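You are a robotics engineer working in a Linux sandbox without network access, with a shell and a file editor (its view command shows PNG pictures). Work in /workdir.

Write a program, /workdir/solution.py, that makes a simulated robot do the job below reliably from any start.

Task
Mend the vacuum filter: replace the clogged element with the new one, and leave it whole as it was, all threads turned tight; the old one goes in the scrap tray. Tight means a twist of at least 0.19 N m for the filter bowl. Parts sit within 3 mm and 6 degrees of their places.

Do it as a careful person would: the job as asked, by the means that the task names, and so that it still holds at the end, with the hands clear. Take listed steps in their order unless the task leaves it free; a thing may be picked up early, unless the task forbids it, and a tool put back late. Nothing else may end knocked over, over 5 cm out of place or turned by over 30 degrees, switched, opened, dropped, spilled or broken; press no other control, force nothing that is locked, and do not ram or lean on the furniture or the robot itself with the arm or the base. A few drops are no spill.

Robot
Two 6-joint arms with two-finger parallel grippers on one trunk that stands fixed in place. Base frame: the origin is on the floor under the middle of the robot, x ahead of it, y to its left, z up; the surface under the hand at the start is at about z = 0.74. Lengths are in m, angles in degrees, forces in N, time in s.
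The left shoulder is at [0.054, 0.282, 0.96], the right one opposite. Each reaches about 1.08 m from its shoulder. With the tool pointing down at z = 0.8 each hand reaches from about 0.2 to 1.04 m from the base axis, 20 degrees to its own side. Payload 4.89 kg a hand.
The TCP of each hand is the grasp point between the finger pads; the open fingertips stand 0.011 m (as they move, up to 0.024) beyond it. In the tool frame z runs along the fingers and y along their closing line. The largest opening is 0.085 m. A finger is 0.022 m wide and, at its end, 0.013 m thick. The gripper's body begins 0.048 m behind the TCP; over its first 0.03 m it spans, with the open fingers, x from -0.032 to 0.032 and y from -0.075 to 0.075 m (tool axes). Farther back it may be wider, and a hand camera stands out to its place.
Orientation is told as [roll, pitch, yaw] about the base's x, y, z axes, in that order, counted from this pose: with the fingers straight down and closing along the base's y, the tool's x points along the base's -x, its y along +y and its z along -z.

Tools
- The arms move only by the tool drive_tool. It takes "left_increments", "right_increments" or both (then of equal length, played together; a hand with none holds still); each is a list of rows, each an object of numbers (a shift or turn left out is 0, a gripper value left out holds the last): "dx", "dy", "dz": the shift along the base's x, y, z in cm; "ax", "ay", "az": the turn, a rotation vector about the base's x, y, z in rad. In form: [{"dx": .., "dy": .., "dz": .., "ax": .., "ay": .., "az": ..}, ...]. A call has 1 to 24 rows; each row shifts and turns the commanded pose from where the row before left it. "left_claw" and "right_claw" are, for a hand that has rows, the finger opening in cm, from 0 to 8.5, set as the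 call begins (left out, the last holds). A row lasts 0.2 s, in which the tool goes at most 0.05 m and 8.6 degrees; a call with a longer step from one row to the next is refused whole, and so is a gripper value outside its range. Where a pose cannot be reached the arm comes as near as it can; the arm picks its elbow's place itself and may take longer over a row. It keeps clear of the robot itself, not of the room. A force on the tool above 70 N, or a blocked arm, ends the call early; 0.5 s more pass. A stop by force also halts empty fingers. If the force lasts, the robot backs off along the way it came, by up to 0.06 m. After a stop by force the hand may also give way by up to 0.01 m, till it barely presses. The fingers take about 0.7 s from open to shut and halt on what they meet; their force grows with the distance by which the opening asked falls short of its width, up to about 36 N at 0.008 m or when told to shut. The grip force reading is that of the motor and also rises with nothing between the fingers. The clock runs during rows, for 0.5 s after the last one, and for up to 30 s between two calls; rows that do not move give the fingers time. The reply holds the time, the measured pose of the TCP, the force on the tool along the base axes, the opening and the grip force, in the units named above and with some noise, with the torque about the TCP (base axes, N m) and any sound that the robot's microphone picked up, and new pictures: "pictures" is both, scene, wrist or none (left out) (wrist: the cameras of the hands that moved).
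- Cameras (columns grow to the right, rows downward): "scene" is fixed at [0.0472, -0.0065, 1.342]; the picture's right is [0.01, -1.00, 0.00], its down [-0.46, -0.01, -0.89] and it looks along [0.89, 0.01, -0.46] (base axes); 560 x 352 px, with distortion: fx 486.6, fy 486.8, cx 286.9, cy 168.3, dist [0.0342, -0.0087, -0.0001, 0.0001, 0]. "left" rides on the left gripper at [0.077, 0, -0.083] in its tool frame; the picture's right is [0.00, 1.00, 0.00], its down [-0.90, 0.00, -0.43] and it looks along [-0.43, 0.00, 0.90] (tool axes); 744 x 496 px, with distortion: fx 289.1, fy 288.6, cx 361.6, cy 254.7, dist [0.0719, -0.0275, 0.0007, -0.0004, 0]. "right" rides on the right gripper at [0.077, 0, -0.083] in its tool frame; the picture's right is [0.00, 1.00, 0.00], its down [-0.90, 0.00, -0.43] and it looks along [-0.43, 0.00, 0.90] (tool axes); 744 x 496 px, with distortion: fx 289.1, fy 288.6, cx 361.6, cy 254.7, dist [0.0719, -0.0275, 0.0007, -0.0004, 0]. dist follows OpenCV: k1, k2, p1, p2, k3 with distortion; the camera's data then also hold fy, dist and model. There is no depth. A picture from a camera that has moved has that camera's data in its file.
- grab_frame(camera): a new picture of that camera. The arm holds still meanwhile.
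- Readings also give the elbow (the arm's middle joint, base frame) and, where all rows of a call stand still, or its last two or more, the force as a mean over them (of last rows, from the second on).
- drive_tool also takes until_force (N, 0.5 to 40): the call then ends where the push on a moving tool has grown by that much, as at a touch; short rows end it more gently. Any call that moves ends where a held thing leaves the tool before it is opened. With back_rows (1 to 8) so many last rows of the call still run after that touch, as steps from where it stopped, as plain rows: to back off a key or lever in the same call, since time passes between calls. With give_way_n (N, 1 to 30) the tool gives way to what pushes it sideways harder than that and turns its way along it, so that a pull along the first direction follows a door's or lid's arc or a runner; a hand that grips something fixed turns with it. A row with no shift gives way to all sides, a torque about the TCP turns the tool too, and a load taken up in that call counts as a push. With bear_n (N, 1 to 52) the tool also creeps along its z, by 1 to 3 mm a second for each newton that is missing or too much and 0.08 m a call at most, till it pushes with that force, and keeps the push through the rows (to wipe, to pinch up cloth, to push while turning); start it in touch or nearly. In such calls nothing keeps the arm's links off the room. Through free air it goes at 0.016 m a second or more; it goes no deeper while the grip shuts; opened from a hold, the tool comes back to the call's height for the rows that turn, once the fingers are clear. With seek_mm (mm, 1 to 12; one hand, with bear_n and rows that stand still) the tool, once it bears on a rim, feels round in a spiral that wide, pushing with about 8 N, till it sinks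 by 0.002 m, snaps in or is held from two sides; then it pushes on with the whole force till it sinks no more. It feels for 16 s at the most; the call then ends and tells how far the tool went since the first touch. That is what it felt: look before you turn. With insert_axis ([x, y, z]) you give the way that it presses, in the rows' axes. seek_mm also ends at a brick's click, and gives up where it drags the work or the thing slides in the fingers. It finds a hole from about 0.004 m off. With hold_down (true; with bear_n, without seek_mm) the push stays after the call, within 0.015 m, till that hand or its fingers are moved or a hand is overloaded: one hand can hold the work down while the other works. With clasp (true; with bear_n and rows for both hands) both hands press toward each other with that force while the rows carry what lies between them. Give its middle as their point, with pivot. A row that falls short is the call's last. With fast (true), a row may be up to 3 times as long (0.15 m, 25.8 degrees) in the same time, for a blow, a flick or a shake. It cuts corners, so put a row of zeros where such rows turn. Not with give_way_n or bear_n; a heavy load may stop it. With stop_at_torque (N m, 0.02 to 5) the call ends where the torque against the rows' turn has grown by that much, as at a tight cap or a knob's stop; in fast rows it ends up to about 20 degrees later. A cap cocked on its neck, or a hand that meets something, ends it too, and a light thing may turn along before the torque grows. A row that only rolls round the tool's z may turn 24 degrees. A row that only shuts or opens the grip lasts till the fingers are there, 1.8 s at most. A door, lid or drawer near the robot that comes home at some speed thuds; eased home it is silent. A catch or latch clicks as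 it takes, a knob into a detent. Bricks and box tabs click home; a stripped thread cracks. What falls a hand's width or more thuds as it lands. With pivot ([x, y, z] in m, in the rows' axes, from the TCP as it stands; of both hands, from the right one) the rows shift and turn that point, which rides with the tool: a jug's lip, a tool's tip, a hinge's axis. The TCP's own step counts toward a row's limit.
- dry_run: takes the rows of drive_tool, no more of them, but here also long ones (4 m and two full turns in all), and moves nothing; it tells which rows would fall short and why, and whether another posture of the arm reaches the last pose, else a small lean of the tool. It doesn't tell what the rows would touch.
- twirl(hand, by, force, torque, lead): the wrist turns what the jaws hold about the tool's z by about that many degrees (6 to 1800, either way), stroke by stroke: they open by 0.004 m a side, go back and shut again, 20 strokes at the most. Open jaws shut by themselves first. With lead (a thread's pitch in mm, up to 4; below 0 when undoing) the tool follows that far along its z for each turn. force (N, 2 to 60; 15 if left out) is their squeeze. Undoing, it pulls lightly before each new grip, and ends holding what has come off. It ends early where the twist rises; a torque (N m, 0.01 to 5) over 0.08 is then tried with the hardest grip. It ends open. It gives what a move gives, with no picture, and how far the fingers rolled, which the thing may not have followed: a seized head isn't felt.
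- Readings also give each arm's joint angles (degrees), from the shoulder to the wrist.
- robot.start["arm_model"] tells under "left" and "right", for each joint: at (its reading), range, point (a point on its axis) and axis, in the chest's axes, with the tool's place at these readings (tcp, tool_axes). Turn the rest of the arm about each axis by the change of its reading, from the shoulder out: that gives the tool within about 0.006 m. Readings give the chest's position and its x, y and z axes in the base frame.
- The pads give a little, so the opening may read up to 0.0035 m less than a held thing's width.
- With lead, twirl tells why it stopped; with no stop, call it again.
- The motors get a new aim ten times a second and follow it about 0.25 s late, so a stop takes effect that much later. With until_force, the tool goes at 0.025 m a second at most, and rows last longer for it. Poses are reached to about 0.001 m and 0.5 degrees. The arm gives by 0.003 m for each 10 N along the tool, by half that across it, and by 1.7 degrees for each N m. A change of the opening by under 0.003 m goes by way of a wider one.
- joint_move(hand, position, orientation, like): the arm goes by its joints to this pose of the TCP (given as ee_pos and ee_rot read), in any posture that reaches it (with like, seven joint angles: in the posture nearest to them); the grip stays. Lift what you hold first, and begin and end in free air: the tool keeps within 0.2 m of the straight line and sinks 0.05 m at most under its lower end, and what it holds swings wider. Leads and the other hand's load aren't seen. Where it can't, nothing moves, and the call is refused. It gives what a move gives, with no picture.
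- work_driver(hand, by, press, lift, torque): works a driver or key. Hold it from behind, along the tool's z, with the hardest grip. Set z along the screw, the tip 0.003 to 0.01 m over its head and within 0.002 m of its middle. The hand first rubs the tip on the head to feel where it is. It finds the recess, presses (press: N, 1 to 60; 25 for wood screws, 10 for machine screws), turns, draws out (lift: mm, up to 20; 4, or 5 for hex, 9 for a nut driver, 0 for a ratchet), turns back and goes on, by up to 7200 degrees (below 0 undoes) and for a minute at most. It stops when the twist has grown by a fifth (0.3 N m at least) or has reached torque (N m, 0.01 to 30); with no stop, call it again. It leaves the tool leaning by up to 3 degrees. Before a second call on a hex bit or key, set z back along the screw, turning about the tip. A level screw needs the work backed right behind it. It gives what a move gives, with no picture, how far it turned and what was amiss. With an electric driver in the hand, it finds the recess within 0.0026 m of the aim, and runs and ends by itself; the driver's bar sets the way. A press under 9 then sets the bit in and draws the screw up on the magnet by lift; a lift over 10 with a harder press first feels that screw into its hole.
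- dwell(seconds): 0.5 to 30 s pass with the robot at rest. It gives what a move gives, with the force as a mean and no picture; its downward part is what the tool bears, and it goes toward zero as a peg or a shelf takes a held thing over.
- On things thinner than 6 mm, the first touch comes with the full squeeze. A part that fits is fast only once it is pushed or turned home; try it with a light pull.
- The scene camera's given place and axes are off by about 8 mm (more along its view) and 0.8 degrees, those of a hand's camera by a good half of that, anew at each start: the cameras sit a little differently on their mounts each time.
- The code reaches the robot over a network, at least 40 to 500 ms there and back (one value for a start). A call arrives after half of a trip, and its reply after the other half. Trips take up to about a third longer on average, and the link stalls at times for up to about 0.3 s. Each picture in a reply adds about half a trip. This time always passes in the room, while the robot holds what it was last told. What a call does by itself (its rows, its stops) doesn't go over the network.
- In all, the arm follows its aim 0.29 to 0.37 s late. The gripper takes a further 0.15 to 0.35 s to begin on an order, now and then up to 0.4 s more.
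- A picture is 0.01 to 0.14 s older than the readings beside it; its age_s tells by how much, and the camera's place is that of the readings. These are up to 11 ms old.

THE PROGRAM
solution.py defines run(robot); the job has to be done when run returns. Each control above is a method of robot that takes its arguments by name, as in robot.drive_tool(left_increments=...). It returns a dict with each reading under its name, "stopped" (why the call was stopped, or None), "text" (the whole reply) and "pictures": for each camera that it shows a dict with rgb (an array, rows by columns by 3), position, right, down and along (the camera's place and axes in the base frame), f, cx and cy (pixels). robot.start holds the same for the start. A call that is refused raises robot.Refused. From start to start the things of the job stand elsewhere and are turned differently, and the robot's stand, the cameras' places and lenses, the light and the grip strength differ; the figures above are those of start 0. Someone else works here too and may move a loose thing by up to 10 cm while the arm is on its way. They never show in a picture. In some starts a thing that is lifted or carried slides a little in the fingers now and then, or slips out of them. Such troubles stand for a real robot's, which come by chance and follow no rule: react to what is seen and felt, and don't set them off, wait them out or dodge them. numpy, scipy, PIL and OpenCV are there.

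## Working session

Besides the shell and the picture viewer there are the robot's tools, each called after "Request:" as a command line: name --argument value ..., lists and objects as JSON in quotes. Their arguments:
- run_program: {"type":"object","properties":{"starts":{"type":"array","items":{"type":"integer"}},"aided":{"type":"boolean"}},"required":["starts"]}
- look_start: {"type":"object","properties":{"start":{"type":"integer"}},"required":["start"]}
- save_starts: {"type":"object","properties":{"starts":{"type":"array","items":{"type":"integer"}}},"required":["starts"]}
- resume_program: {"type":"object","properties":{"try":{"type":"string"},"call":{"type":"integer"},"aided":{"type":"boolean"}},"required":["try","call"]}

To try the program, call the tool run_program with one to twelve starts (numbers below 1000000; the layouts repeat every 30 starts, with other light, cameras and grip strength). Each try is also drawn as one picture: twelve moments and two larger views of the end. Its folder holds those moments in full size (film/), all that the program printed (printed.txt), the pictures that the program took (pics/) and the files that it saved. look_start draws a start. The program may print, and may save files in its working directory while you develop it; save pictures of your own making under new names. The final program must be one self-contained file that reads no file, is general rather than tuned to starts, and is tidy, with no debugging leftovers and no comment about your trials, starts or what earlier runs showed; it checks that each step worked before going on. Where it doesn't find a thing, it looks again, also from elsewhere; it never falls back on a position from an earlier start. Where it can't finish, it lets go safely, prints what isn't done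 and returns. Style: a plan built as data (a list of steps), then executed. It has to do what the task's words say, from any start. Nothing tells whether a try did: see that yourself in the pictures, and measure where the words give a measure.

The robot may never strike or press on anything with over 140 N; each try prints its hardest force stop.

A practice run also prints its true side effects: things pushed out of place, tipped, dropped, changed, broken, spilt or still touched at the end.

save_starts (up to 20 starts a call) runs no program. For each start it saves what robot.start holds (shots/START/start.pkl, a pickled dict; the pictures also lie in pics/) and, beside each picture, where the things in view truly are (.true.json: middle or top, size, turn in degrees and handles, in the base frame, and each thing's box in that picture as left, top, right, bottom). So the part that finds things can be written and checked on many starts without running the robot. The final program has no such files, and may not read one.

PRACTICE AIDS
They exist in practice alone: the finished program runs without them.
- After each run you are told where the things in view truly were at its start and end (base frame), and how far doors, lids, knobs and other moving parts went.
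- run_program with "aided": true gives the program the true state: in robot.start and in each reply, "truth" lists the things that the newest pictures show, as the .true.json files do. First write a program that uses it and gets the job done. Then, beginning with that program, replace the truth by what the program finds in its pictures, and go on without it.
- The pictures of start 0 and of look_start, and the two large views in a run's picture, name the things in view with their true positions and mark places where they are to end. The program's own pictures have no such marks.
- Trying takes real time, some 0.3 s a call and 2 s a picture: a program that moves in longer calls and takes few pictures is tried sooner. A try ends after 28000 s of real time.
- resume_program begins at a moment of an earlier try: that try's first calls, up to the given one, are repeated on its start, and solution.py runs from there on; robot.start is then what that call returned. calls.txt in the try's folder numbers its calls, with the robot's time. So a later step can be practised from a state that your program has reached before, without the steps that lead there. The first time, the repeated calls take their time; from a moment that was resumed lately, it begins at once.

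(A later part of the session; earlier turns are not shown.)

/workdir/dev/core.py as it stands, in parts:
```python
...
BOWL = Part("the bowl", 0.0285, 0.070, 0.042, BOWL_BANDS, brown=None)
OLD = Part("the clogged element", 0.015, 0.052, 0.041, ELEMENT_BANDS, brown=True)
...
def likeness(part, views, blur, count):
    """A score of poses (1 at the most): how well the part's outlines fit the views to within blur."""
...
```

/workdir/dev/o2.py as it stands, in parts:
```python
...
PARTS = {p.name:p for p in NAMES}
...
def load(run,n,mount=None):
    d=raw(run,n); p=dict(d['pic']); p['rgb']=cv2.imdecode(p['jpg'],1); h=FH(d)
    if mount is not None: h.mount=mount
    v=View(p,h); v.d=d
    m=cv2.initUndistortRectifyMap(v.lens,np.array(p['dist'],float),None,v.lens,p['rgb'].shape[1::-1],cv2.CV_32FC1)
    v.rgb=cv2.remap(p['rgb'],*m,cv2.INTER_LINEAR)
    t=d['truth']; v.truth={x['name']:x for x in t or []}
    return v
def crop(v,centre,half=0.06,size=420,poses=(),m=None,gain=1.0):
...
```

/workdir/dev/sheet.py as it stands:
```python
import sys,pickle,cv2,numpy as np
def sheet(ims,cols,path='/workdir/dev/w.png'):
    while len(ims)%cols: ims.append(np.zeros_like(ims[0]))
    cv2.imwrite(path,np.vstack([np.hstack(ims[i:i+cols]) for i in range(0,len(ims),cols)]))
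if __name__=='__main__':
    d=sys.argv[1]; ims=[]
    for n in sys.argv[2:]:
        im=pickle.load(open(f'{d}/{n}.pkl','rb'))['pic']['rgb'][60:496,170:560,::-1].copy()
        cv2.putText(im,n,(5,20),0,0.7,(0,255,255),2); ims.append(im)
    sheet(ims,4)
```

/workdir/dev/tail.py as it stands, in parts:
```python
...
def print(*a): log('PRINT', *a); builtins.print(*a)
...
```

Request:
run_program --starts '[30,31,32,33,34,35,36,37,38,39,40,41]' --aided true

```text
start 30: the program ran to its end; ended at 298 s after 145 calls; force stops 0; side effects: none; picture: runs/014_start30/film.png
truly, at the start (base frame, m): new element middle [0.878, -0.087, 0.766], turned 84.0 degrees; filter bowl middle [0.767, -0.06, 0.817], turned -135.0 degrees; clogged element middle [0.767, -0.06, 0.808], turned -135.0 degrees; scrap top [0.919, 0.12, 0.744], turned -135.0 degrees; wet pulp pot middle [0.548, -0.322, 0.756], turned -148.0 degrees; white sensor block middle [0.703, -0.449, 0.749], turned -33.0 degrees
truly, at the end (base frame, m): new element middle [0.853, -0.104, 0.755], turned 45.0 degrees; filter bowl middle [0.68, -0.179, 0.775], turned -35.0 degrees; clogged element middle [0.838, 0.051, 0.755], turned -34.0 degrees; scrap top [0.92, 0.121, 0.744], turned -135.0 degrees; filter leaflet middle [0.969, -0.262, 0.873], turned -143.0 degrees; scrap tray middle [0.92, 0.121, 0.757], turned -135.0 degrees; wet pulp pot middle [0.548, -0.322, 0.756], turned -148.0 degrees; white sensor block middle [0.703, -0.449, 0.749], turned -33.0 degrees
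the bowl ([0.68, -0.179, 0.775], 0)
the clogged element ([0.838, 0.051, 0.755], 90)
the new element ([0.853, -0.104, 0.755], 90)

start 31: the program ran to its end; ended at 274 s after 134 calls; force stops 0; side effects: none; picture: runs/014_start31/film.png
truly, at the start (base frame, m): new element middle [0.335, -0.189, 0.766], turned -168.0 degrees; filter bowl middle [0.385, 0.0, 0.817], turned -90.0 degrees; clogged element middle [0.385, 0.0, 0.808], turned -90.0 degrees; scrap top [0.365, 0.235, 0.744], turned -90.0 degrees; scrap tray middle [0.365, 0.235, 0.757], turned -90.0 degrees; filter leaflet middle [0.575, 0.006, 0.873], turned -80.0 degrees; white sensor block middle [0.615, -0.32, 0.749], turned 12.0 degrees; wet pulp pot middle [0.415, -0.34, 0.756], turned -103.0 degrees
truly, at the end (base frame, m): new element middle [0.346, -0.142, 0.766], turned -169.0 degrees; filter bowl middle [0.42, -0.159, 0.775], turned 11.0 degrees; clogged element middle [0.367, 0.201, 0.77], turned -90.0 degrees; scrap top [0.365, 0.235, 0.744], turned -90.0 degrees; wet pulp pot middle [0.415, -0.34, 0.756], turned -103.0 degrees; filter leaflet middle [0.575, 0.006, 0.873], turned -80.0 degrees; white sensor block middle [0.615, -0.32, 0.749], turned 12.0 degrees; scrap tray middle [0.365, 0.235, 0.757], turned -90.0 degrees
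the bowl ([0.42, -0.159, 0.775], 0)
the clogged element ([0.367, 0.201, 0.77], 0)
the new element ([0.346, -0.142, 0.766], 0)

start 32: the program ran to its end; ended at 249 s after 126 calls; force stops 0; side effects: none; picture: runs/014_start32/film.png
truly, at the start (base frame, m): new element middle [0.6, -0.012, 0.766], turned 106.0 degrees; filter bowl middle [0.485, 0.1, 0.817], turned -90.0 degrees; clogged element middle [0.485, 0.1, 0.808], turned -90.0 degrees; scrap top [0.465, 0.335, 0.744], turned -90.0 degrees; filter leaflet middle [0.762, 0.065, 0.873], turned -91.0 degrees; scrap tray middle [0.465, 0.335, 0.757], turned -90.0 degrees; wet pulp pot middle [0.515, -0.24, 0.756], turned -103.0 degrees; white sensor block middle [0.715, -0.22, 0.749], turned 12.0 degrees
truly, at the end (base frame, m): new element middle [0.556, 0.034, 0.766], turned 104.0 degrees; filter bowl middle [0.62, -0.188, 0.768], turned 3.0 degrees; clogged element middle [0.473, 0.304, 0.77], turned -89.0 degrees; scrap top [0.465, 0.335, 0.744], turned -90.0 degrees; filter leaflet middle [0.762, 0.065, 0.873], turned -91.0 degrees; wet pulp pot middle [0.516, -0.244, 0.756], turned -113.0 degrees; white sensor block middle [0.715, -0.22, 0.749], turned 12.0 degrees; scrap tray middle [0.465, 0.335, 0.757], turned -90.0 degrees
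the bowl ([0.62, -0.188, 0.768], 92)
the clogged element ([0.473, 0.304, 0.77], 0)
the new element ([0.556, 0.034, 0.766], 0)

start 33: the program ran to its end; ended at 293 s after 142 calls; force stops 0; side effects: none; picture: runs/014_start33/film.png
truly, at the start (base frame, m): new element middle [0.638, -0.107, 0.766], turned 88.0 degrees; filter bowl middle [0.767, -0.06, 0.817], turned -135.0 degrees; clogged element middle [0.767, -0.06, 0.808], turned -135.0 degrees; scrap top [0.919, 0.12, 0.744], turned -135.0 degrees; wet pulp pot middle [0.548, -0.322, 0.756], turned -148.0 degrees; white sensor block middle [0.703, -0.449, 0.749], turned -33.0 degrees; scrap tray middle [0.919, 0.12, 0.757], turned -135.0 degrees
truly, at the end (base frame, m): new element middle [0.732, -0.073, 0.808], turned 94.0 degrees; filter bowl middle [0.702, -0.157, 0.775], turned 149.0 degrees; clogged element middle [0.892, 0.108, 0.759], turned -45.0 degrees; scrap top [0.919, 0.12, 0.744], turned -135.0 degrees; filter leaflet middle [0.925, -0.158, 0.873], turned -130.0 degrees; scrap tray middle [0.919, 0.12, 0.757], turned -135.0 degrees; wet pulp pot middle [0.548, -0.322, 0.756], turned -148.0 degrees; white sensor block middle [0.703, -0.449, 0.749], turned -33.0 degrees
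the bowl ([0.702, -0.157, 0.775], 0)
the clogged element ([0.892, 0.108, 0.759], 90)
the new element ([0.732, -0.073, 0.808], 0)

start 34: the program ran to its end; ended at 300 s after 125 calls; force stops 0; side effects: none; picture: runs/014_start34/film.png
truly, at the start (base frame, m): new element middle [0.285, -0.22, 0.766], turned 157.0 degrees; filter bowl middle [0.385, 0.0, 0.817], turned -90.0 degrees; clogged element middle [0.385, 0.0, 0.808], turned -90.0 degrees; scrap top [0.365, 0.235, 0.744], turned -90.0 degrees; scrap tray middle [0.365, 0.235, 0.757], turned -90.0 degrees; filter leaflet middle [0.567, -0.023, 0.873], turned -95.0 degrees; wet pulp pot middle [0.415, -0.34, 0.756], turned -103.0 degrees; white sensor block middle [0.615, -0.32, 0.749], turned 12.0 degrees
truly, at the end (base frame, m): filter bowl middle [0.38, -0.159, 0.775], turned 6.0 degrees; clogged element middle [0.361, 0.133, 0.766], turned -105.0 degrees; filter leaflet middle [0.567, -0.023, 0.873], turned -95.0 degrees; wet pulp pot middle [0.415, -0.34, 0.756], turned -103.0 degrees; scrap tray middle [0.365, 0.235, 0.757], turned -90.0 degrees
the bowl ([0.38, -0.159, 0.775], 0)
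the clogged element ([0.361, 0.133, 0.766], 0)
the new element ([0.133, -0.119, 0.06], 90)

start 35: the program ran to its end; ended at 254 s after 125 calls; force stops 0; side effects: none; picture: runs/014_start35/film.png
truly, at the start (base frame, m): new element middle [0.512, -0.146, 0.766], turned 146.0 degrees; filter bowl middle [0.385, -0.1, 0.817], turned -90.0 degrees; clogged element middle [0.385, -0.1, 0.808], turned -90.0 degrees; white sensor block middle [0.615, -0.42, 0.749], turned 12.0 degrees; filter leaflet middle [0.701, -0.101, 0.873], turned -97.0 degrees; scrap tray middle [0.365, 0.135, 0.757], turned -90.0 degrees; wet pulp pot middle [0.415, -0.44, 0.756], turned -103.0 degrees; paint brush middle [0.805, -0.52, 0.748], turned -110.0 degrees
truly, at the end (base frame, m): new element middle [0.477, -0.118, 0.755], turned 90.0 degrees; filter bowl middle [0.544, 0.04, 0.768], turned -30.0 degrees; clogged element middle [0.376, 0.01, 0.766], turned -84.0 degrees; scrap top [0.365, 0.135, 0.744], turned -90.0 degrees; filter leaflet middle [0.701, -0.101, 0.873], turned -97.0 degrees; scrap tray middle [0.365, 0.135, 0.757], turned -90.0 degrees; wet pulp pot middle [0.415, -0.44, 0.756], turned -103.0 degrees; white sensor block middle [0.615, -0.42, 0.749], turned 12.0 degrees
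the bowl ([0.544, 0.04, 0.768], 92)
the clogged element ([0.376, 0.01, 0.766], 0)
the new element ([0.477, -0.118, 0.755], 90)

start 36: the program ran to its end; ended at 237 s after 123 calls; force stops 0; side effects: none; picture: runs/014_start36/film.png
truly, at the start (base frame, m): new element middle [0.397, 0.014, 0.766], turned -93.0 degrees; filter bowl middle [0.435, -0.1, 0.817], turned -90.0 degrees; clogged element middle [0.435, -0.1, 0.808], turned -90.0 degrees; scrap top [0.415, 0.135, 0.744], turned -90.0 degrees; wet pulp pot middle [0.465, -0.44, 0.756], turned -103.0 degrees; scrap tray middle [0.415, 0.135, 0.757], turned -90.0 degrees; filter leaflet middle [0.681, -0.014, 0.873], turned -101.0 degrees; white sensor block middle [0.665, -0.42, 0.749], turned 12.0 degrees
truly, at the end (base frame, m): new element middle [0.406, -0.019, 0.759], turned 32.0 degrees; filter bowl middle [0.562, -0.354, 0.768], turned 14.0 degrees; clogged element middle [0.444, 0.0, 0.755], turned 171.0 degrees; scrap top [0.415, 0.135, 0.744], turned -90.0 degrees; scrap tray middle [0.415, 0.135, 0.757], turned -90.0 degrees; filter leaflet middle [0.681, -0.014, 0.873], turned -101.0 degrees
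the bowl ([0.562, -0.354, 0.768], 92)
the clogged element ([0.444, 0.0, 0.755], 90)
the new element ([0.406, -0.019, 0.759], 100)

start 37: the program ran to its end; ended at 273 s after 130 calls; force stops 0; side effects: none; picture: runs/014_start37/film.png
truly, at the start (base frame, m): new element middle [0.439, -0.216, 0.766], turned -74.0 degrees; filter bowl middle [0.435, 0.0, 0.817], turned -90.0 degrees; clogged element middle [0.435, 0.0, 0.808], turned -90.0 degrees; scrap top [0.415, 0.235, 0.744], turned -90.0 degrees; white sensor block middle [0.665, -0.32, 0.749], turned 12.0 degrees; filter leaflet middle [0.639, 0.009, 0.873], turned -88.0 degrees; paint brush middle [0.855, -0.42, 0.748], turned -110.0 degrees; wet pulp pot middle [0.465, -0.34, 0.756], turned -103.0 degrees; scrap tray middle [0.415, 0.235, 0.757], turned -90.0 degrees
truly, at the end (base frame, m): new element middle [0.433, -0.138, 0.766], turned -74.0 degrees; filter bowl middle [0.514, -0.18, 0.768], turned -26.0 degrees; clogged element middle [0.438, 0.107, 0.766], turned -80.0 degrees; scrap top [0.415, 0.235, 0.744], turned -90.0 degrees; wet pulp pot middle [0.465, -0.34, 0.756], turned -103.0 degrees; filter leaflet middle [0.64, 0.009, 0.873], turned -88.0 degrees; white sensor block middle [0.665, -0.32, 0.749], turned 12.0 degrees; scrap tray middle [0.415, 0.235, 0.757], turned -90.0 degrees
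the bowl ([0.514, -0.18, 0.768], 92)
the clogged element ([0.438, 0.107, 0.766], 0)
the new element ([0.433, -0.138, 0.766], 0)

start 38: the program ran to its end; ended at 289 s after 130 calls; force stops 0; side effects: none; picture: runs/014_start38/film.png
truly, at the start (base frame, m): new element middle [0.447, -0.124, 0.766], turned 70.0 degrees; filter bowl middle [0.485, 0.0, 0.817], turned -90.0 degrees; clogged element middle [0.485, 0.0, 0.808], turned -90.0 degrees; scrap top [0.465, 0.235, 0.744], turned -90.0 degrees; scrap tray middle [0.465, 0.235, 0.757], turned -90.0 degrees; wet pulp pot middle [0.515, -0.34, 0.756], turned -103.0 degrees; filter leaflet middle [0.788, 0.012, 0.873], turned -97.0 degrees; white sensor block middle [0.715, -0.32, 0.749], turned 12.0 degrees
truly, at the end (base frame, m): new element middle [0.485, 0.0, 0.808], turned 88.0 degrees; filter bowl middle [0.663, 0.023, 0.775], turned 133.0 degrees; clogged element middle [0.472, 0.233, 0.77], turned -90.0 degrees; scrap top [0.465, 0.235, 0.744], turned -90.0 degrees; scrap tray middle [0.465, 0.235, 0.757], turned -90.0 degrees; filter leaflet middle [0.788, 0.012, 0.873], turned -97.0 degrees; wet pulp pot middle [0.515, -0.34, 0.756], turned -103.0 degrees; white sensor block middle [0.715, -0.32, 0.749], turned 12.0 degrees
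the bowl ([0.663, 0.023, 0.775], 180)
the clogged element ([0.472, 0.233, 0.77], 0)
the new element ([0.485, 0.0, 0.808], 0)

start 39: the program ran to its end; ended at 252 s after 124 calls; force stops 0; side effects: none; picture: runs/014_start39/film.png
truly, at the start (base frame, m): new element middle [0.324, -0.184, 0.766], turned -127.0 degrees; filter bowl middle [0.435, -0.05, 0.817], turned -90.0 degrees; clogged element middle [0.435, -0.05, 0.808], turned -90.0 degrees; scrap top [0.415, 0.185, 0.744], turned -90.0 degrees; filter leaflet middle [0.66, 0.022, 0.873], turned -104.0 degrees; scrap tray middle [0.415, 0.185, 0.757], turned -90.0 degrees; white sensor block middle [0.665, -0.37, 0.749], turned 12.0 degrees; wet pulp pot middle [0.465, -0.39, 0.756], turned -103.0 degrees
truly, at the end (base frame, m): new element middle [0.39, -0.104, 0.772], turned -136.0 degrees; filter bowl middle [0.346, -0.297, 0.768], turned 138.0 degrees; clogged element middle [0.417, 0.159, 0.759], turned 0.0 degrees; scrap top [0.415, 0.185, 0.744], turned -90.0 degrees; filter leaflet middle [0.66, 0.022, 0.873], turned -104.0 degrees; scrap tray middle [0.415, 0.185, 0.757], turned -90.0 degrees; wet pulp pot middle [0.465, -0.39, 0.756], turned -103.0 degrees; white sensor block middle [0.665, -0.37, 0.749], turned 12.0 degrees
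the bowl ([0.346, -0.297, 0.768], 92)
the clogged element ([0.417, 0.159, 0.759], 90)
the new element ([0.39, -0.104, 0.772], 0)

start 40: the program ran to its end; ended at 221 s after 102 calls; force stops 0; side effects: none; picture: runs/014_start40/film.png
truly, at the start (base frame, m): new element middle [0.475, -0.199, 0.766], turned -93.0 degrees; filter bowl middle [0.435, -0.05, 0.817], turned -90.0 degrees; clogged element middle [0.435, -0.05, 0.808], turned -90.0 degrees; scrap top [0.415, 0.185, 0.744], turned -90.0 degrees; filter leaflet middle [0.719, 0.061, 0.873], turned -83.0 degrees; white sensor block middle [0.665, -0.37, 0.749], turned 12.0 degrees; scrap tray middle [0.415, 0.185, 0.757], turned -90.0 degrees; wet pulp pot middle [0.465, -0.39, 0.756], turned -103.0 degrees; paint brush middle [0.855, -0.47, 0.748], turned -110.0 degrees
truly, at the end (base frame, m): new element middle [0.437, -0.049, 0.887], turned -95.0 degrees; filter bowl middle [0.435, -0.05, 0.826], turned 83.0 degrees; clogged element middle [0.435, -0.05, 0.808], turned -90.0 degrees; scrap top [0.415, 0.185, 0.744], turned -90.0 degrees; scrap tray middle [0.415, 0.185, 0.757], turned -90.0 degrees; filter leaflet middle [0.719, 0.061, 0.873], turned -83.0 degrees
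the bowl ([0.435, -0.05, 0.826], 0)
the new element ([0.437, -0.049, 0.887], 0)

start 41: the program ran to its end; ended at 263 s after 126 calls; force stops 0; side effects: none; picture: runs/014_start41/film.png
truly, at the start (base frame, m): new element middle [0.462, -0.258, 0.766], turned -109.0 degrees; filter bowl middle [0.485, -0.1, 0.817], turned -90.0 degrees; clogged element middle [0.485, -0.1, 0.808], turned -90.0 degrees; scrap top [0.465, 0.135, 0.744], turned -90.0 degrees; scrap tray middle [0.465, 0.135, 0.757], turned -90.0 degrees; white sensor block middle [0.715, -0.42, 0.749], turned 12.0 degrees; filter leaflet middle [0.701, -0.042, 0.873], turned -82.0 degrees; wet pulp pot middle [0.515, -0.44, 0.756], turned -103.0 degrees; paint brush middle [0.905, -0.52, 0.748], turned -110.0 degrees
truly, at the end (base frame, m): new element middle [0.402, -0.19, 0.766], turned -42.0 degrees; filter bowl middle [0.532, -0.229, 0.775], turned -169.0 degrees; clogged element middle [0.468, 0.126, 0.77], turned -90.0 degrees; scrap top [0.465, 0.135, 0.744], turned -90.0 degrees; wet pulp pot middle [0.515, -0.44, 0.756], turned -103.0 degrees; filter leaflet middle [0.701, -0.042, 0.873], turned -82.0 degrees; scrap tray middle [0.465, 0.135, 0.757], turned -90.0 degrees; white sensor block middle [0.715, -0.42, 0.749], turned 12.0 degrees
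the bowl ([0.532, -0.229, 0.775], 0)
the clogged element ([0.468, 0.126, 0.77], 0)
the new element ([0.402, -0.19, 0.766], 180)
```

Request:
run_program --starts '[42,43,44,45,46,47,48,49,60,61,62,63]' --aided true

```text
start 42: the program ran to its end; ended at 253 s after 125 calls; force stops 0; side effects: none; picture: runs/015_start42/film.png
truly, at the start (base frame, m): new element middle [0.418, -0.319, 0.766], turned 177.0 degrees; filter bowl middle [0.385, -0.05, 0.817], turned -90.0 degrees; clogged element middle [0.385, -0.05, 0.808], turned -90.0 degrees; scrap top [0.365, 0.185, 0.744], turned -90.0 degrees; filter leaflet middle [0.574, 0.014, 0.873], turned -95.0 degrees; white sensor block middle [0.615, -0.37, 0.749], turned 12.0 degrees; paint brush middle [0.805, -0.47, 0.748], turned -110.0 degrees; wet pulp pot middle [0.415, -0.39, 0.756], turned -103.0 degrees; scrap tray middle [0.365, 0.185, 0.757], turned -90.0 degrees
truly, at the end (base frame, m): new element middle [0.409, -0.233, 0.766], turned 175.0 degrees; filter bowl middle [0.23, -0.17, 0.768], turned 179.0 degrees; clogged element middle [0.447, 0.064, 0.755], turned -17.0 degrees; scrap top [0.365, 0.186, 0.744], turned -90.0 degrees; wet pulp pot middle [0.415, -0.39, 0.756], turned -103.0 degrees; white sensor block middle [0.615, -0.37, 0.749], turned 12.0 degrees; filter leaflet middle [0.574, 0.014, 0.873], turned -95.0 degrees; scrap tray middle [0.365, 0.186, 0.757], turned -90.0 degrees
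the bowl ([0.23, -0.17, 0.768], 92)
the clogged element ([0.447, 0.064, 0.755], 90)
the new element ([0.409, -0.233, 0.766], 0)

start 43: the program ran to its end; ended at 296 s after 130 calls; force stops 0; side effects: none; picture: runs/015_start43/film.png
truly, at the start (base frame, m): new element middle [0.353, -0.219, 0.766], turned 97.0 degrees; filter bowl middle [0.385, 0.05, 0.817], turned -90.0 degrees; clogged element middle [0.385, 0.05, 0.808], turned -90.0 degrees; scrap top [0.365, 0.285, 0.744], turned -90.0 degrees; white sensor block middle [0.615, -0.27, 0.749], turned 12.0 degrees; wet pulp pot middle [0.415, -0.29, 0.756], turned -103.0 degrees; filter leaflet middle [0.58, 0.098, 0.873], turned -87.0 degrees; scrap tray middle [0.365, 0.285, 0.757], turned -90.0 degrees; paint brush middle [0.805, -0.37, 0.748], turned -110.0 degrees
truly, at the end (base frame, m): new element middle [0.349, -0.212, 0.766], turned 71.0 degrees; filter bowl middle [0.412, -0.189, 0.768], turned -166.0 degrees; wet pulp pot middle [0.415, -0.29, 0.756], turned -103.0 degrees; white sensor block middle [0.615, -0.27, 0.749], turned 12.0 degrees; filter leaflet middle [0.58, 0.098, 0.873], turned -87.0 degrees
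the bowl ([0.412, -0.189, 0.768], 92)
the clogged element ([0.362, 0.271, 0.77], 0)
the new element ([0.349, -0.212, 0.766], 0)

start 44: the program ran to its end; ended at 286 s after 130 calls; force stops 0; side effects: none; picture: runs/015_start44/film.png
truly, at the start (base frame, m): new element middle [0.419, -0.226, 0.766], turned -153.0 degrees; filter bowl middle [0.385, 0.0, 0.817], turned -90.0 degrees; clogged element middle [0.385, 0.0, 0.808], turned -90.0 degrees; scrap top [0.365, 0.235, 0.744], turned -90.0 degrees; filter leaflet middle [0.646, -0.012, 0.873], turned -90.0 degrees; white sensor block middle [0.615, -0.32, 0.749], turned 12.0 degrees; wet pulp pot middle [0.415, -0.34, 0.756], turned -103.0 degrees
truly, at the end (base frame, m): new element middle [0.417, -0.22, 0.766], turned -144.0 degrees; filter bowl middle [0.422, -0.132, 0.768], turned 25.0 degrees; clogged element middle [0.376, 0.097, 0.766], turned -95.0 degrees; wet pulp pot middle [0.415, -0.34, 0.756], turned -103.0 degrees; white sensor block middle [0.615, -0.32, 0.749], turned 12.0 degrees; filter leaflet middle [0.646, -0.012, 0.873], turned -90.0 degrees; scrap tray middle [0.365, 0.235, 0.757], turned -90.0 degrees
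the bowl ([0.422, -0.132, 0.768], 92)
the clogged element ([0.376, 0.097, 0.766], 0)
the new element ([0.417, -0.22, 0.766], 0)

start 45: the program ran to its end; ended at 289 s after 133 calls; force stops 0; side effects: none; picture: runs/015_start45/film.png
truly, at the start (base frame, m): new element middle [0.524, -0.162, 0.766], turned -156.0 degrees; filter bowl middle [0.435, -0.05, 0.817], turned -90.0 degrees; clogged element middle [0.435, -0.05, 0.808], turned -90.0 degrees; scrap top [0.415, 0.185, 0.744], turned -90.0 degrees; wet pulp pot middle [0.465, -0.39, 0.756], turned -103.0 degrees; white sensor block middle [0.665, -0.37, 0.749], turned 12.0 degrees; filter leaflet middle [0.709, -0.039, 0.873], turned -89.0 degrees; scrap tray middle [0.415, 0.185, 0.757], turned -90.0 degrees
truly, at the end (base frame, m): new element middle [0.579, -0.127, 0.755], turned 116.0 degrees; filter bowl middle [0.53, -0.296, 0.768], turned -71.0 degrees; clogged element middle [0.433, -0.029, 0.813], turned -95.0 degrees; scrap top [0.415, 0.185, 0.744], turned -90.0 degrees; filter leaflet middle [0.709, -0.039, 0.873], turned -89.0 degrees; white sensor block middle [0.665, -0.37, 0.749], turned 12.0 degrees; scrap tray middle [0.415, 0.185, 0.757], turned -90.0 degrees
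the bowl ([0.53, -0.296, 0.768], 92)
the clogged element ([0.433, -0.029, 0.813], 50)
the new element ([0.579, -0.127, 0.755], 90)

start 46: the program ran to its end; ended at 340 s after 149 calls; force stops 0; side effects: none; picture: runs/015_start46/film.png
truly, at the start (base frame, m): new element middle [0.903, -0.057, 0.766], turned 79.0 degrees; filter bowl middle [0.767, -0.06, 0.817], turned -135.0 degrees; clogged element middle [0.767, -0.06, 0.808], turned -135.0 degrees; scrap top [0.919, 0.12, 0.744], turned -135.0 degrees; wet pulp pot middle [0.548, -0.322, 0.756], turned -148.0 degrees; white sensor block middle [0.703, -0.449, 0.749], turned -33.0 degrees; scrap tray middle [0.919, 0.12, 0.757], turned -135.0 degrees
truly, at the end (base frame, m): new element middle [0.881, -0.087, 0.755], turned 45.0 degrees; filter bowl middle [0.891, -0.183, 0.768], turned 48.0 degrees; clogged element middle [0.795, 0.032, 0.758], turned 175.0 degrees; scrap top [0.919, 0.12, 0.744], turned -135.0 degrees; scrap tray middle [0.919, 0.12, 0.757], turned -135.0 degrees; filter leaflet middle [0.957, -0.331, 0.873], turned -128.0 degrees; white sensor block middle [0.703, -0.449, 0.749], turned -33.0 degrees; wet pulp pot middle [0.548, -0.322, 0.756], turned -148.0 degrees
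the bowl ([0.891, -0.183, 0.768], 92)
the clogged element ([0.795, 0.032, 0.758], 97)
the new element ([0.881, -0.087, 0.755], 90)

start 47: the program ran to its end; ended at 289 s after 146 calls; force stops 0; side effects: none; picture: runs/015_start47/film.png
truly, at the start (base frame, m): new element middle [0.271, -0.157, 0.766], turned -31.0 degrees; filter bowl middle [0.385, 0.05, 0.817], turned -90.0 degrees; clogged element middle [0.385, 0.05, 0.808], turned -90.0 degrees; scrap top [0.365, 0.285, 0.744], turned -90.0 degrees; filter leaflet middle [0.579, 0.164, 0.873], turned -86.0 degrees; scrap tray middle [0.365, 0.285, 0.757], turned -90.0 degrees; white sensor block middle [0.615, -0.27, 0.749], turned 12.0 degrees; wet pulp pot middle [0.415, -0.29, 0.756], turned -103.0 degrees
truly, at the end (base frame, m): new element middle [0.277, -0.244, 0.766], turned -17.0 degrees; filter bowl middle [0.438, -0.247, 0.775], turned 79.0 degrees; clogged element middle [0.364, 0.274, 0.77], turned -88.0 degrees; scrap top [0.366, 0.294, 0.744], turned -90.0 degrees; wet pulp pot middle [0.415, -0.291, 0.756], turned -104.0 degrees; white sensor block middle [0.615, -0.27, 0.749], turned 12.0 degrees
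the bowl ([0.438, -0.247, 0.775], 0)
the clogged element ([0.364, 0.274, 0.77], 0)
the new element ([0.277, -0.244, 0.766], 0)

start 48: the program ran to its end; ended at 244 s after 127 calls; force stops 0; side effects: none; picture: runs/015_start48/film.png
truly, at the start (base frame, m): new element middle [0.514, -0.029, 0.766], turned -130.0 degrees; filter bowl middle [0.435, 0.0, 0.817], turned -90.0 degrees; clogged element middle [0.435, 0.0, 0.808], turned -90.0 degrees; scrap top [0.415, 0.235, 0.744], turned -90.0 degrees; filter leaflet middle [0.691, -0.014, 0.873], turned -96.0 degrees; white sensor block middle [0.665, -0.32, 0.749], turned 12.0 degrees; scrap tray middle [0.415, 0.235, 0.757], turned -90.0 degrees; wet pulp pot middle [0.465, -0.34, 0.756], turned -103.0 degrees
truly, at the end (base frame, m): new element middle [0.535, -0.026, 0.755], turned -93.0 degrees; filter bowl middle [0.44, -0.117, 0.775], turned -153.0 degrees; clogged element middle [0.298, 0.1, 0.755], turned 172.0 degrees; scrap top [0.415, 0.235, 0.744], turned -90.0 degrees; filter leaflet middle [0.691, -0.014, 0.873], turned -96.0 degrees; scrap tray middle [0.415, 0.235, 0.757], turned -90.0 degrees; wet pulp pot middle [0.465, -0.34, 0.756], turned -103.0 degrees; white sensor block middle [0.665, -0.32, 0.749], turned 12.0 degrees
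the bowl ([0.44, -0.117, 0.775], 0)
the clogged element ([0.298, 0.1, 0.755], 90)
the new element ([0.535, -0.026, 0.755], 90)

start 49: the program ran to its end; ended at 349 s after 155 calls; force stops 0; side effects: none; picture: runs/015_start49/film.png
truly, at the start (base frame, m): new element middle [0.384, -0.258, 0.766], turned -16.0 degrees; filter bowl middle [0.385, 0.0, 0.817], turned -90.0 degrees; clogged element middle [0.385, 0.0, 0.808], turned -90.0 degrees; scrap top [0.365, 0.235, 0.744], turned -90.0 degrees; filter leaflet middle [0.592, 0.117, 0.873], turned -93.0 degrees; white sensor block middle [0.615, -0.32, 0.749], turned 12.0 degrees; wet pulp pot middle [0.415, -0.34, 0.756], turned -103.0 degrees; paint brush middle [0.805, -0.42, 0.748], turned -110.0 degrees; scrap tray middle [0.365, 0.235, 0.757], turned -90.0 degrees
truly, at the end (base frame, m): new element middle [0.375, -0.318, 0.755], turned -8.0 degrees; filter bowl middle [0.578, -0.193, 0.768], turned -145.0 degrees; clogged element middle [0.364, 0.215, 0.77], turned -90.0 degrees; scrap top [0.365, 0.235, 0.744], turned -90.0 degrees; wet pulp pot middle [0.415, -0.34, 0.756], turned -103.0 degrees; white sensor block middle [0.615, -0.32, 0.749], turned 12.0 degrees; scrap tray middle [0.365, 0.235, 0.757], turned -90.0 degrees
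the bowl ([0.578, -0.193, 0.768], 92)
the clogged element ([0.364, 0.215, 0.77], 0)
the new element ([0.375, -0.318, 0.755], 90)

start 60: the program ran to its end; ended at 266 s after 102 calls; force stops 0; side effects: none; picture: runs/015_start60/film.png
truly, at the start (base frame, m): new element middle [0.878, -0.087, 0.766], turned 84.0 degrees; filter bowl middle [0.767, -0.06, 0.817], turned -135.0 degrees; clogged element middle [0.767, -0.06, 0.808], turned -135.0 degrees; scrap top [0.919, 0.12, 0.744], turned -135.0 degrees; wet pulp pot middle [0.548, -0.322, 0.756], turned -148.0 degrees; white sensor block middle [0.703, -0.449, 0.749], turned -33.0 degrees
truly, at the end (base frame, m): new element middle [0.848, -0.084, 0.766], turned 81.0 degrees; filter bowl middle [0.767, -0.06, 0.826], turned 34.0 degrees; clogged element middle [0.767, -0.061, 0.808], turned -135.0 degrees; scrap top [0.919, 0.12, 0.744], turned -135.0 degrees; filter leaflet middle [0.969, -0.262, 0.873], turned -143.0 degrees; scrap tray middle [0.919, 0.12, 0.757], turned -135.0 degrees; wet pulp pot middle [0.548, -0.322, 0.756], turned -148.0 degrees; white sensor block middle [0.703, -0.449, 0.749], turned -33.0 degrees
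the bowl ([0.767, -0.06, 0.826], 0)
the new element ([0.848, -0.084, 0.766], 0)

start 61: the program ran to its end; ended at 266 s after 126 calls; force stops 0; side effects: none; picture: runs/015_start61/film.png
truly, at the start (base frame, m): new element middle [0.335, -0.189, 0.766], turned -168.0 degrees; filter bowl middle [0.385, 0.0, 0.817], turned -90.0 degrees; clogged element middle [0.385, 0.0, 0.808], turned -90.0 degrees; scrap top [0.365, 0.235, 0.744], turned -90.0 degrees; filter leaflet middle [0.575, 0.006, 0.873], turned -80.0 degrees; scrap tray middle [0.365, 0.235, 0.757], turned -90.0 degrees; white sensor block middle [0.615, -0.32, 0.749], turned 12.0 degrees; wet pulp pot middle [0.415, -0.34, 0.756], turned -103.0 degrees
truly, at the end (base frame, m): new element middle [0.346, -0.129, 0.766], turned -150.0 degrees; filter bowl middle [0.402, -0.176, 0.775], turned -153.0 degrees; clogged element middle [0.373, 0.12, 0.755], turned 0.0 degrees; scrap top [0.365, 0.235, 0.744], turned -90.0 degrees; wet pulp pot middle [0.415, -0.34, 0.756], turned -103.0 degrees; filter leaflet middle [0.575, 0.006, 0.873], turned -80.0 degrees; white sensor block middle [0.615, -0.32, 0.749], turned 12.0 degrees; scrap tray middle [0.365, 0.235, 0.757], turned -90.0 degrees
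the bowl ([0.41, -0.112, 0.775], 0)
the clogged element ([0.373, 0.12, 0.755], 90)
the new element ([0.346, -0.129, 0.766], 0)

start 62: the program ran to its end; ended at 301 s after 131 calls; force stops 0; side effects: none; picture: runs/015_start62/film.png
truly, at the start (base frame, m): new element middle [0.6, -0.012, 0.766], turned 106.0 degrees; filter bowl middle [0.485, 0.1, 0.817], turned -90.0 degrees; clogged element middle [0.485, 0.1, 0.808], turned -90.0 degrees; scrap top [0.465, 0.335, 0.744], turned -90.0 degrees; scrap tray middle [0.465, 0.335, 0.757], turned -90.0 degrees; wet pulp pot middle [0.515, -0.24, 0.756], turned -103.0 degrees; filter leaflet middle [0.762, 0.065, 0.873], turned -91.0 degrees
truly, at the end (base frame, m): new element middle [0.624, -0.051, 0.766], turned 100.0 degrees; filter bowl middle [0.499, -0.06, 0.775], turned 3.0 degrees; clogged element middle [0.465, 0.318, 0.77], turned -90.0 degrees; scrap top [0.465, 0.335, 0.744], turned -90.0 degrees; filter leaflet middle [0.762, 0.065, 0.873], turned -91.0 degrees; wet pulp pot middle [0.515, -0.24, 0.756], turned -103.0 degrees; white sensor block middle [0.715, -0.22, 0.749], turned 12.0 degrees; scrap tray middle [0.465, 0.335, 0.757], turned -90.0 degrees
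the bowl ([0.499, -0.06, 0.775], 0)
the clogged element ([0.465, 0.318, 0.77], 0)
the new element ([0.624, -0.051, 0.766], 0)

start 63: the program ran to its end; ended at 273 s after 139 calls; force stops 0; side effects: none; picture: runs/015_start63/film.png
truly, at the start (base frame, m): new element middle [0.638, -0.107, 0.766], turned 88.0 degrees; filter bowl middle [0.767, -0.06, 0.817], turned -135.0 degrees; clogged element middle [0.767, -0.06, 0.808], turned -135.0 degrees; scrap top [0.919, 0.12, 0.744], turned -135.0 degrees; wet pulp pot middle [0.548, -0.322, 0.756], turned -148.0 degrees; white sensor block middle [0.703, -0.449, 0.749], turned -33.0 degrees; filter leaflet middle [0.925, -0.158, 0.873], turned -130.0 degrees
truly, at the end (base frame, m): new element middle [0.655, -0.12, 0.755], turned 135.0 degrees; filter bowl middle [0.72, -0.157, 0.77], turned 149.0 degrees; clogged element middle [0.959, 0.138, 0.77], turned -137.0 degrees; wet pulp pot middle [0.548, -0.322, 0.756], turned -148.0 degrees; filter leaflet middle [0.925, -0.158, 0.873], turned -130.0 degrees; white sensor block middle [0.703, -0.449, 0.749], turned -33.0 degrees; scrap tray middle [0.919, 0.12, 0.757], turned -135.0 degrees
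the bowl ([0.72, -0.157, 0.77], 97)
the clogged element ([0.959, 0.138, 0.77], 0)
the new element ([0.655, -0.12, 0.755], 90)
```

```bash
cd /workdir; cat > dev/mkset.py <<'EOF'
from o2 import *
import json, os
out=[]
for f in sorted(glob.glob('/workdir/runs/01[45]_start*/items.json')):
    run=f.split('/')[-2]
    for it in json.load(open(f)):
        if not it['close']: continue
        part=PARTS[it['part']]; t=it['truth']; c=np.array(t['centre']); vs=[load(run,n) for n in it['close']]
        a=np.radians(np.arange(0,360,2.)); th=np.radians(t['tilt'])
        poses=np.c_[np.tile(c,(len(a),1)),np.sin(th)*np.cos(a),np.sin(th)*np.sin(a),np.full(len(a),np.cos(th))]
        sc=likeness(part,vs,0.002,32)(poses); it['pose']=poses[sc.argmax()].tolist(); it['run']=run; out.append(it)
json.dump(out,open('/workdir/dev/set.json','w'))
print(len(out))
ims=[]
for i,it in enumerate(out):
    if it['part']=='the bowl' and it['truth']['tilt']>5:
        for n in it['close']:
            im=crop(load(it['run'],n),it['pose'][:3],0.06,300,[(BOWL,it['pose'],(255,255,0))],gain=1.3); cv2.putText(im,f"{i} t{it['truth']['tilt']}",(3,15),0,0.5,(0,255,255)); ims.append(im)
sheet(ims,6)
EOF
dev/py dev/mkset.py
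```

```text
69
```

View /workdir/dev/w.png

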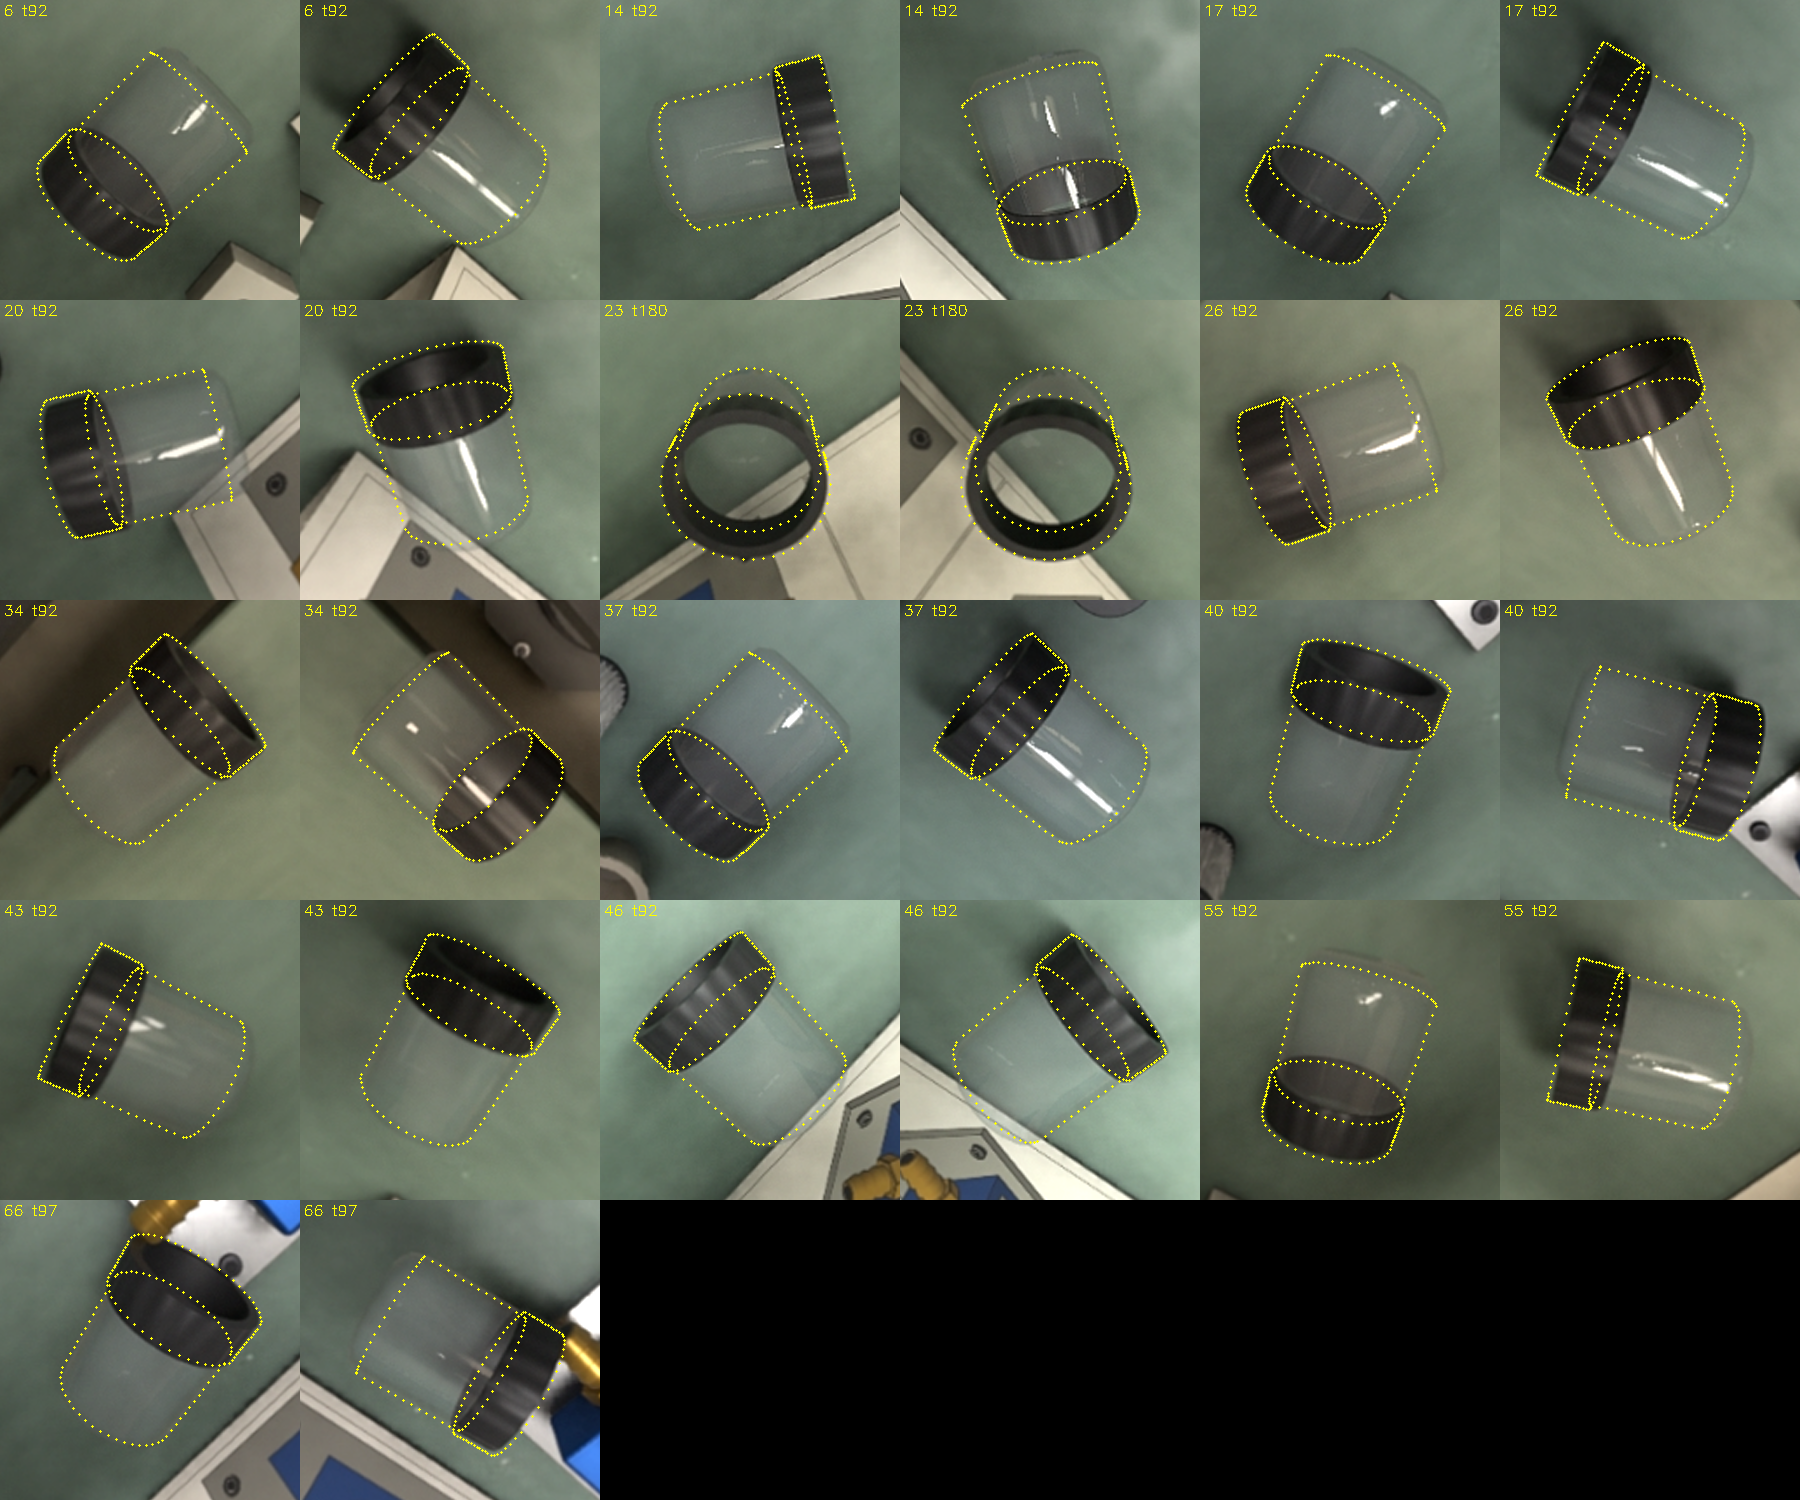

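```bash
cd /workdir; cat > /tmp/a.py <<'EOF'
from o2 import *
import json
out=json.load(open('dev/set.json')); ims=[]
for i,it in enumerate(out):
    if it['part']!='the bowl' and (it['truth']['tilt']>5 or it['pose'][2]>0.771):
        for n in it['close'][:1]+it['wide'][:1]:
            im=crop(load(it['run'],n),it['pose'][:3],0.05,200,[(OLD,it['pose'],(255,255,0))] if n in it['close'] else [],gain=1.3); cv2.putText(im,f"{i} {it['part'][4:7]} t{it['truth']['tilt']}",(3,15),0,0.5,(0,255,255)); ims.append(im)
sheet(ims,8)
EOF
dev/py /tmp/a.py
```

```text
(no output)
```

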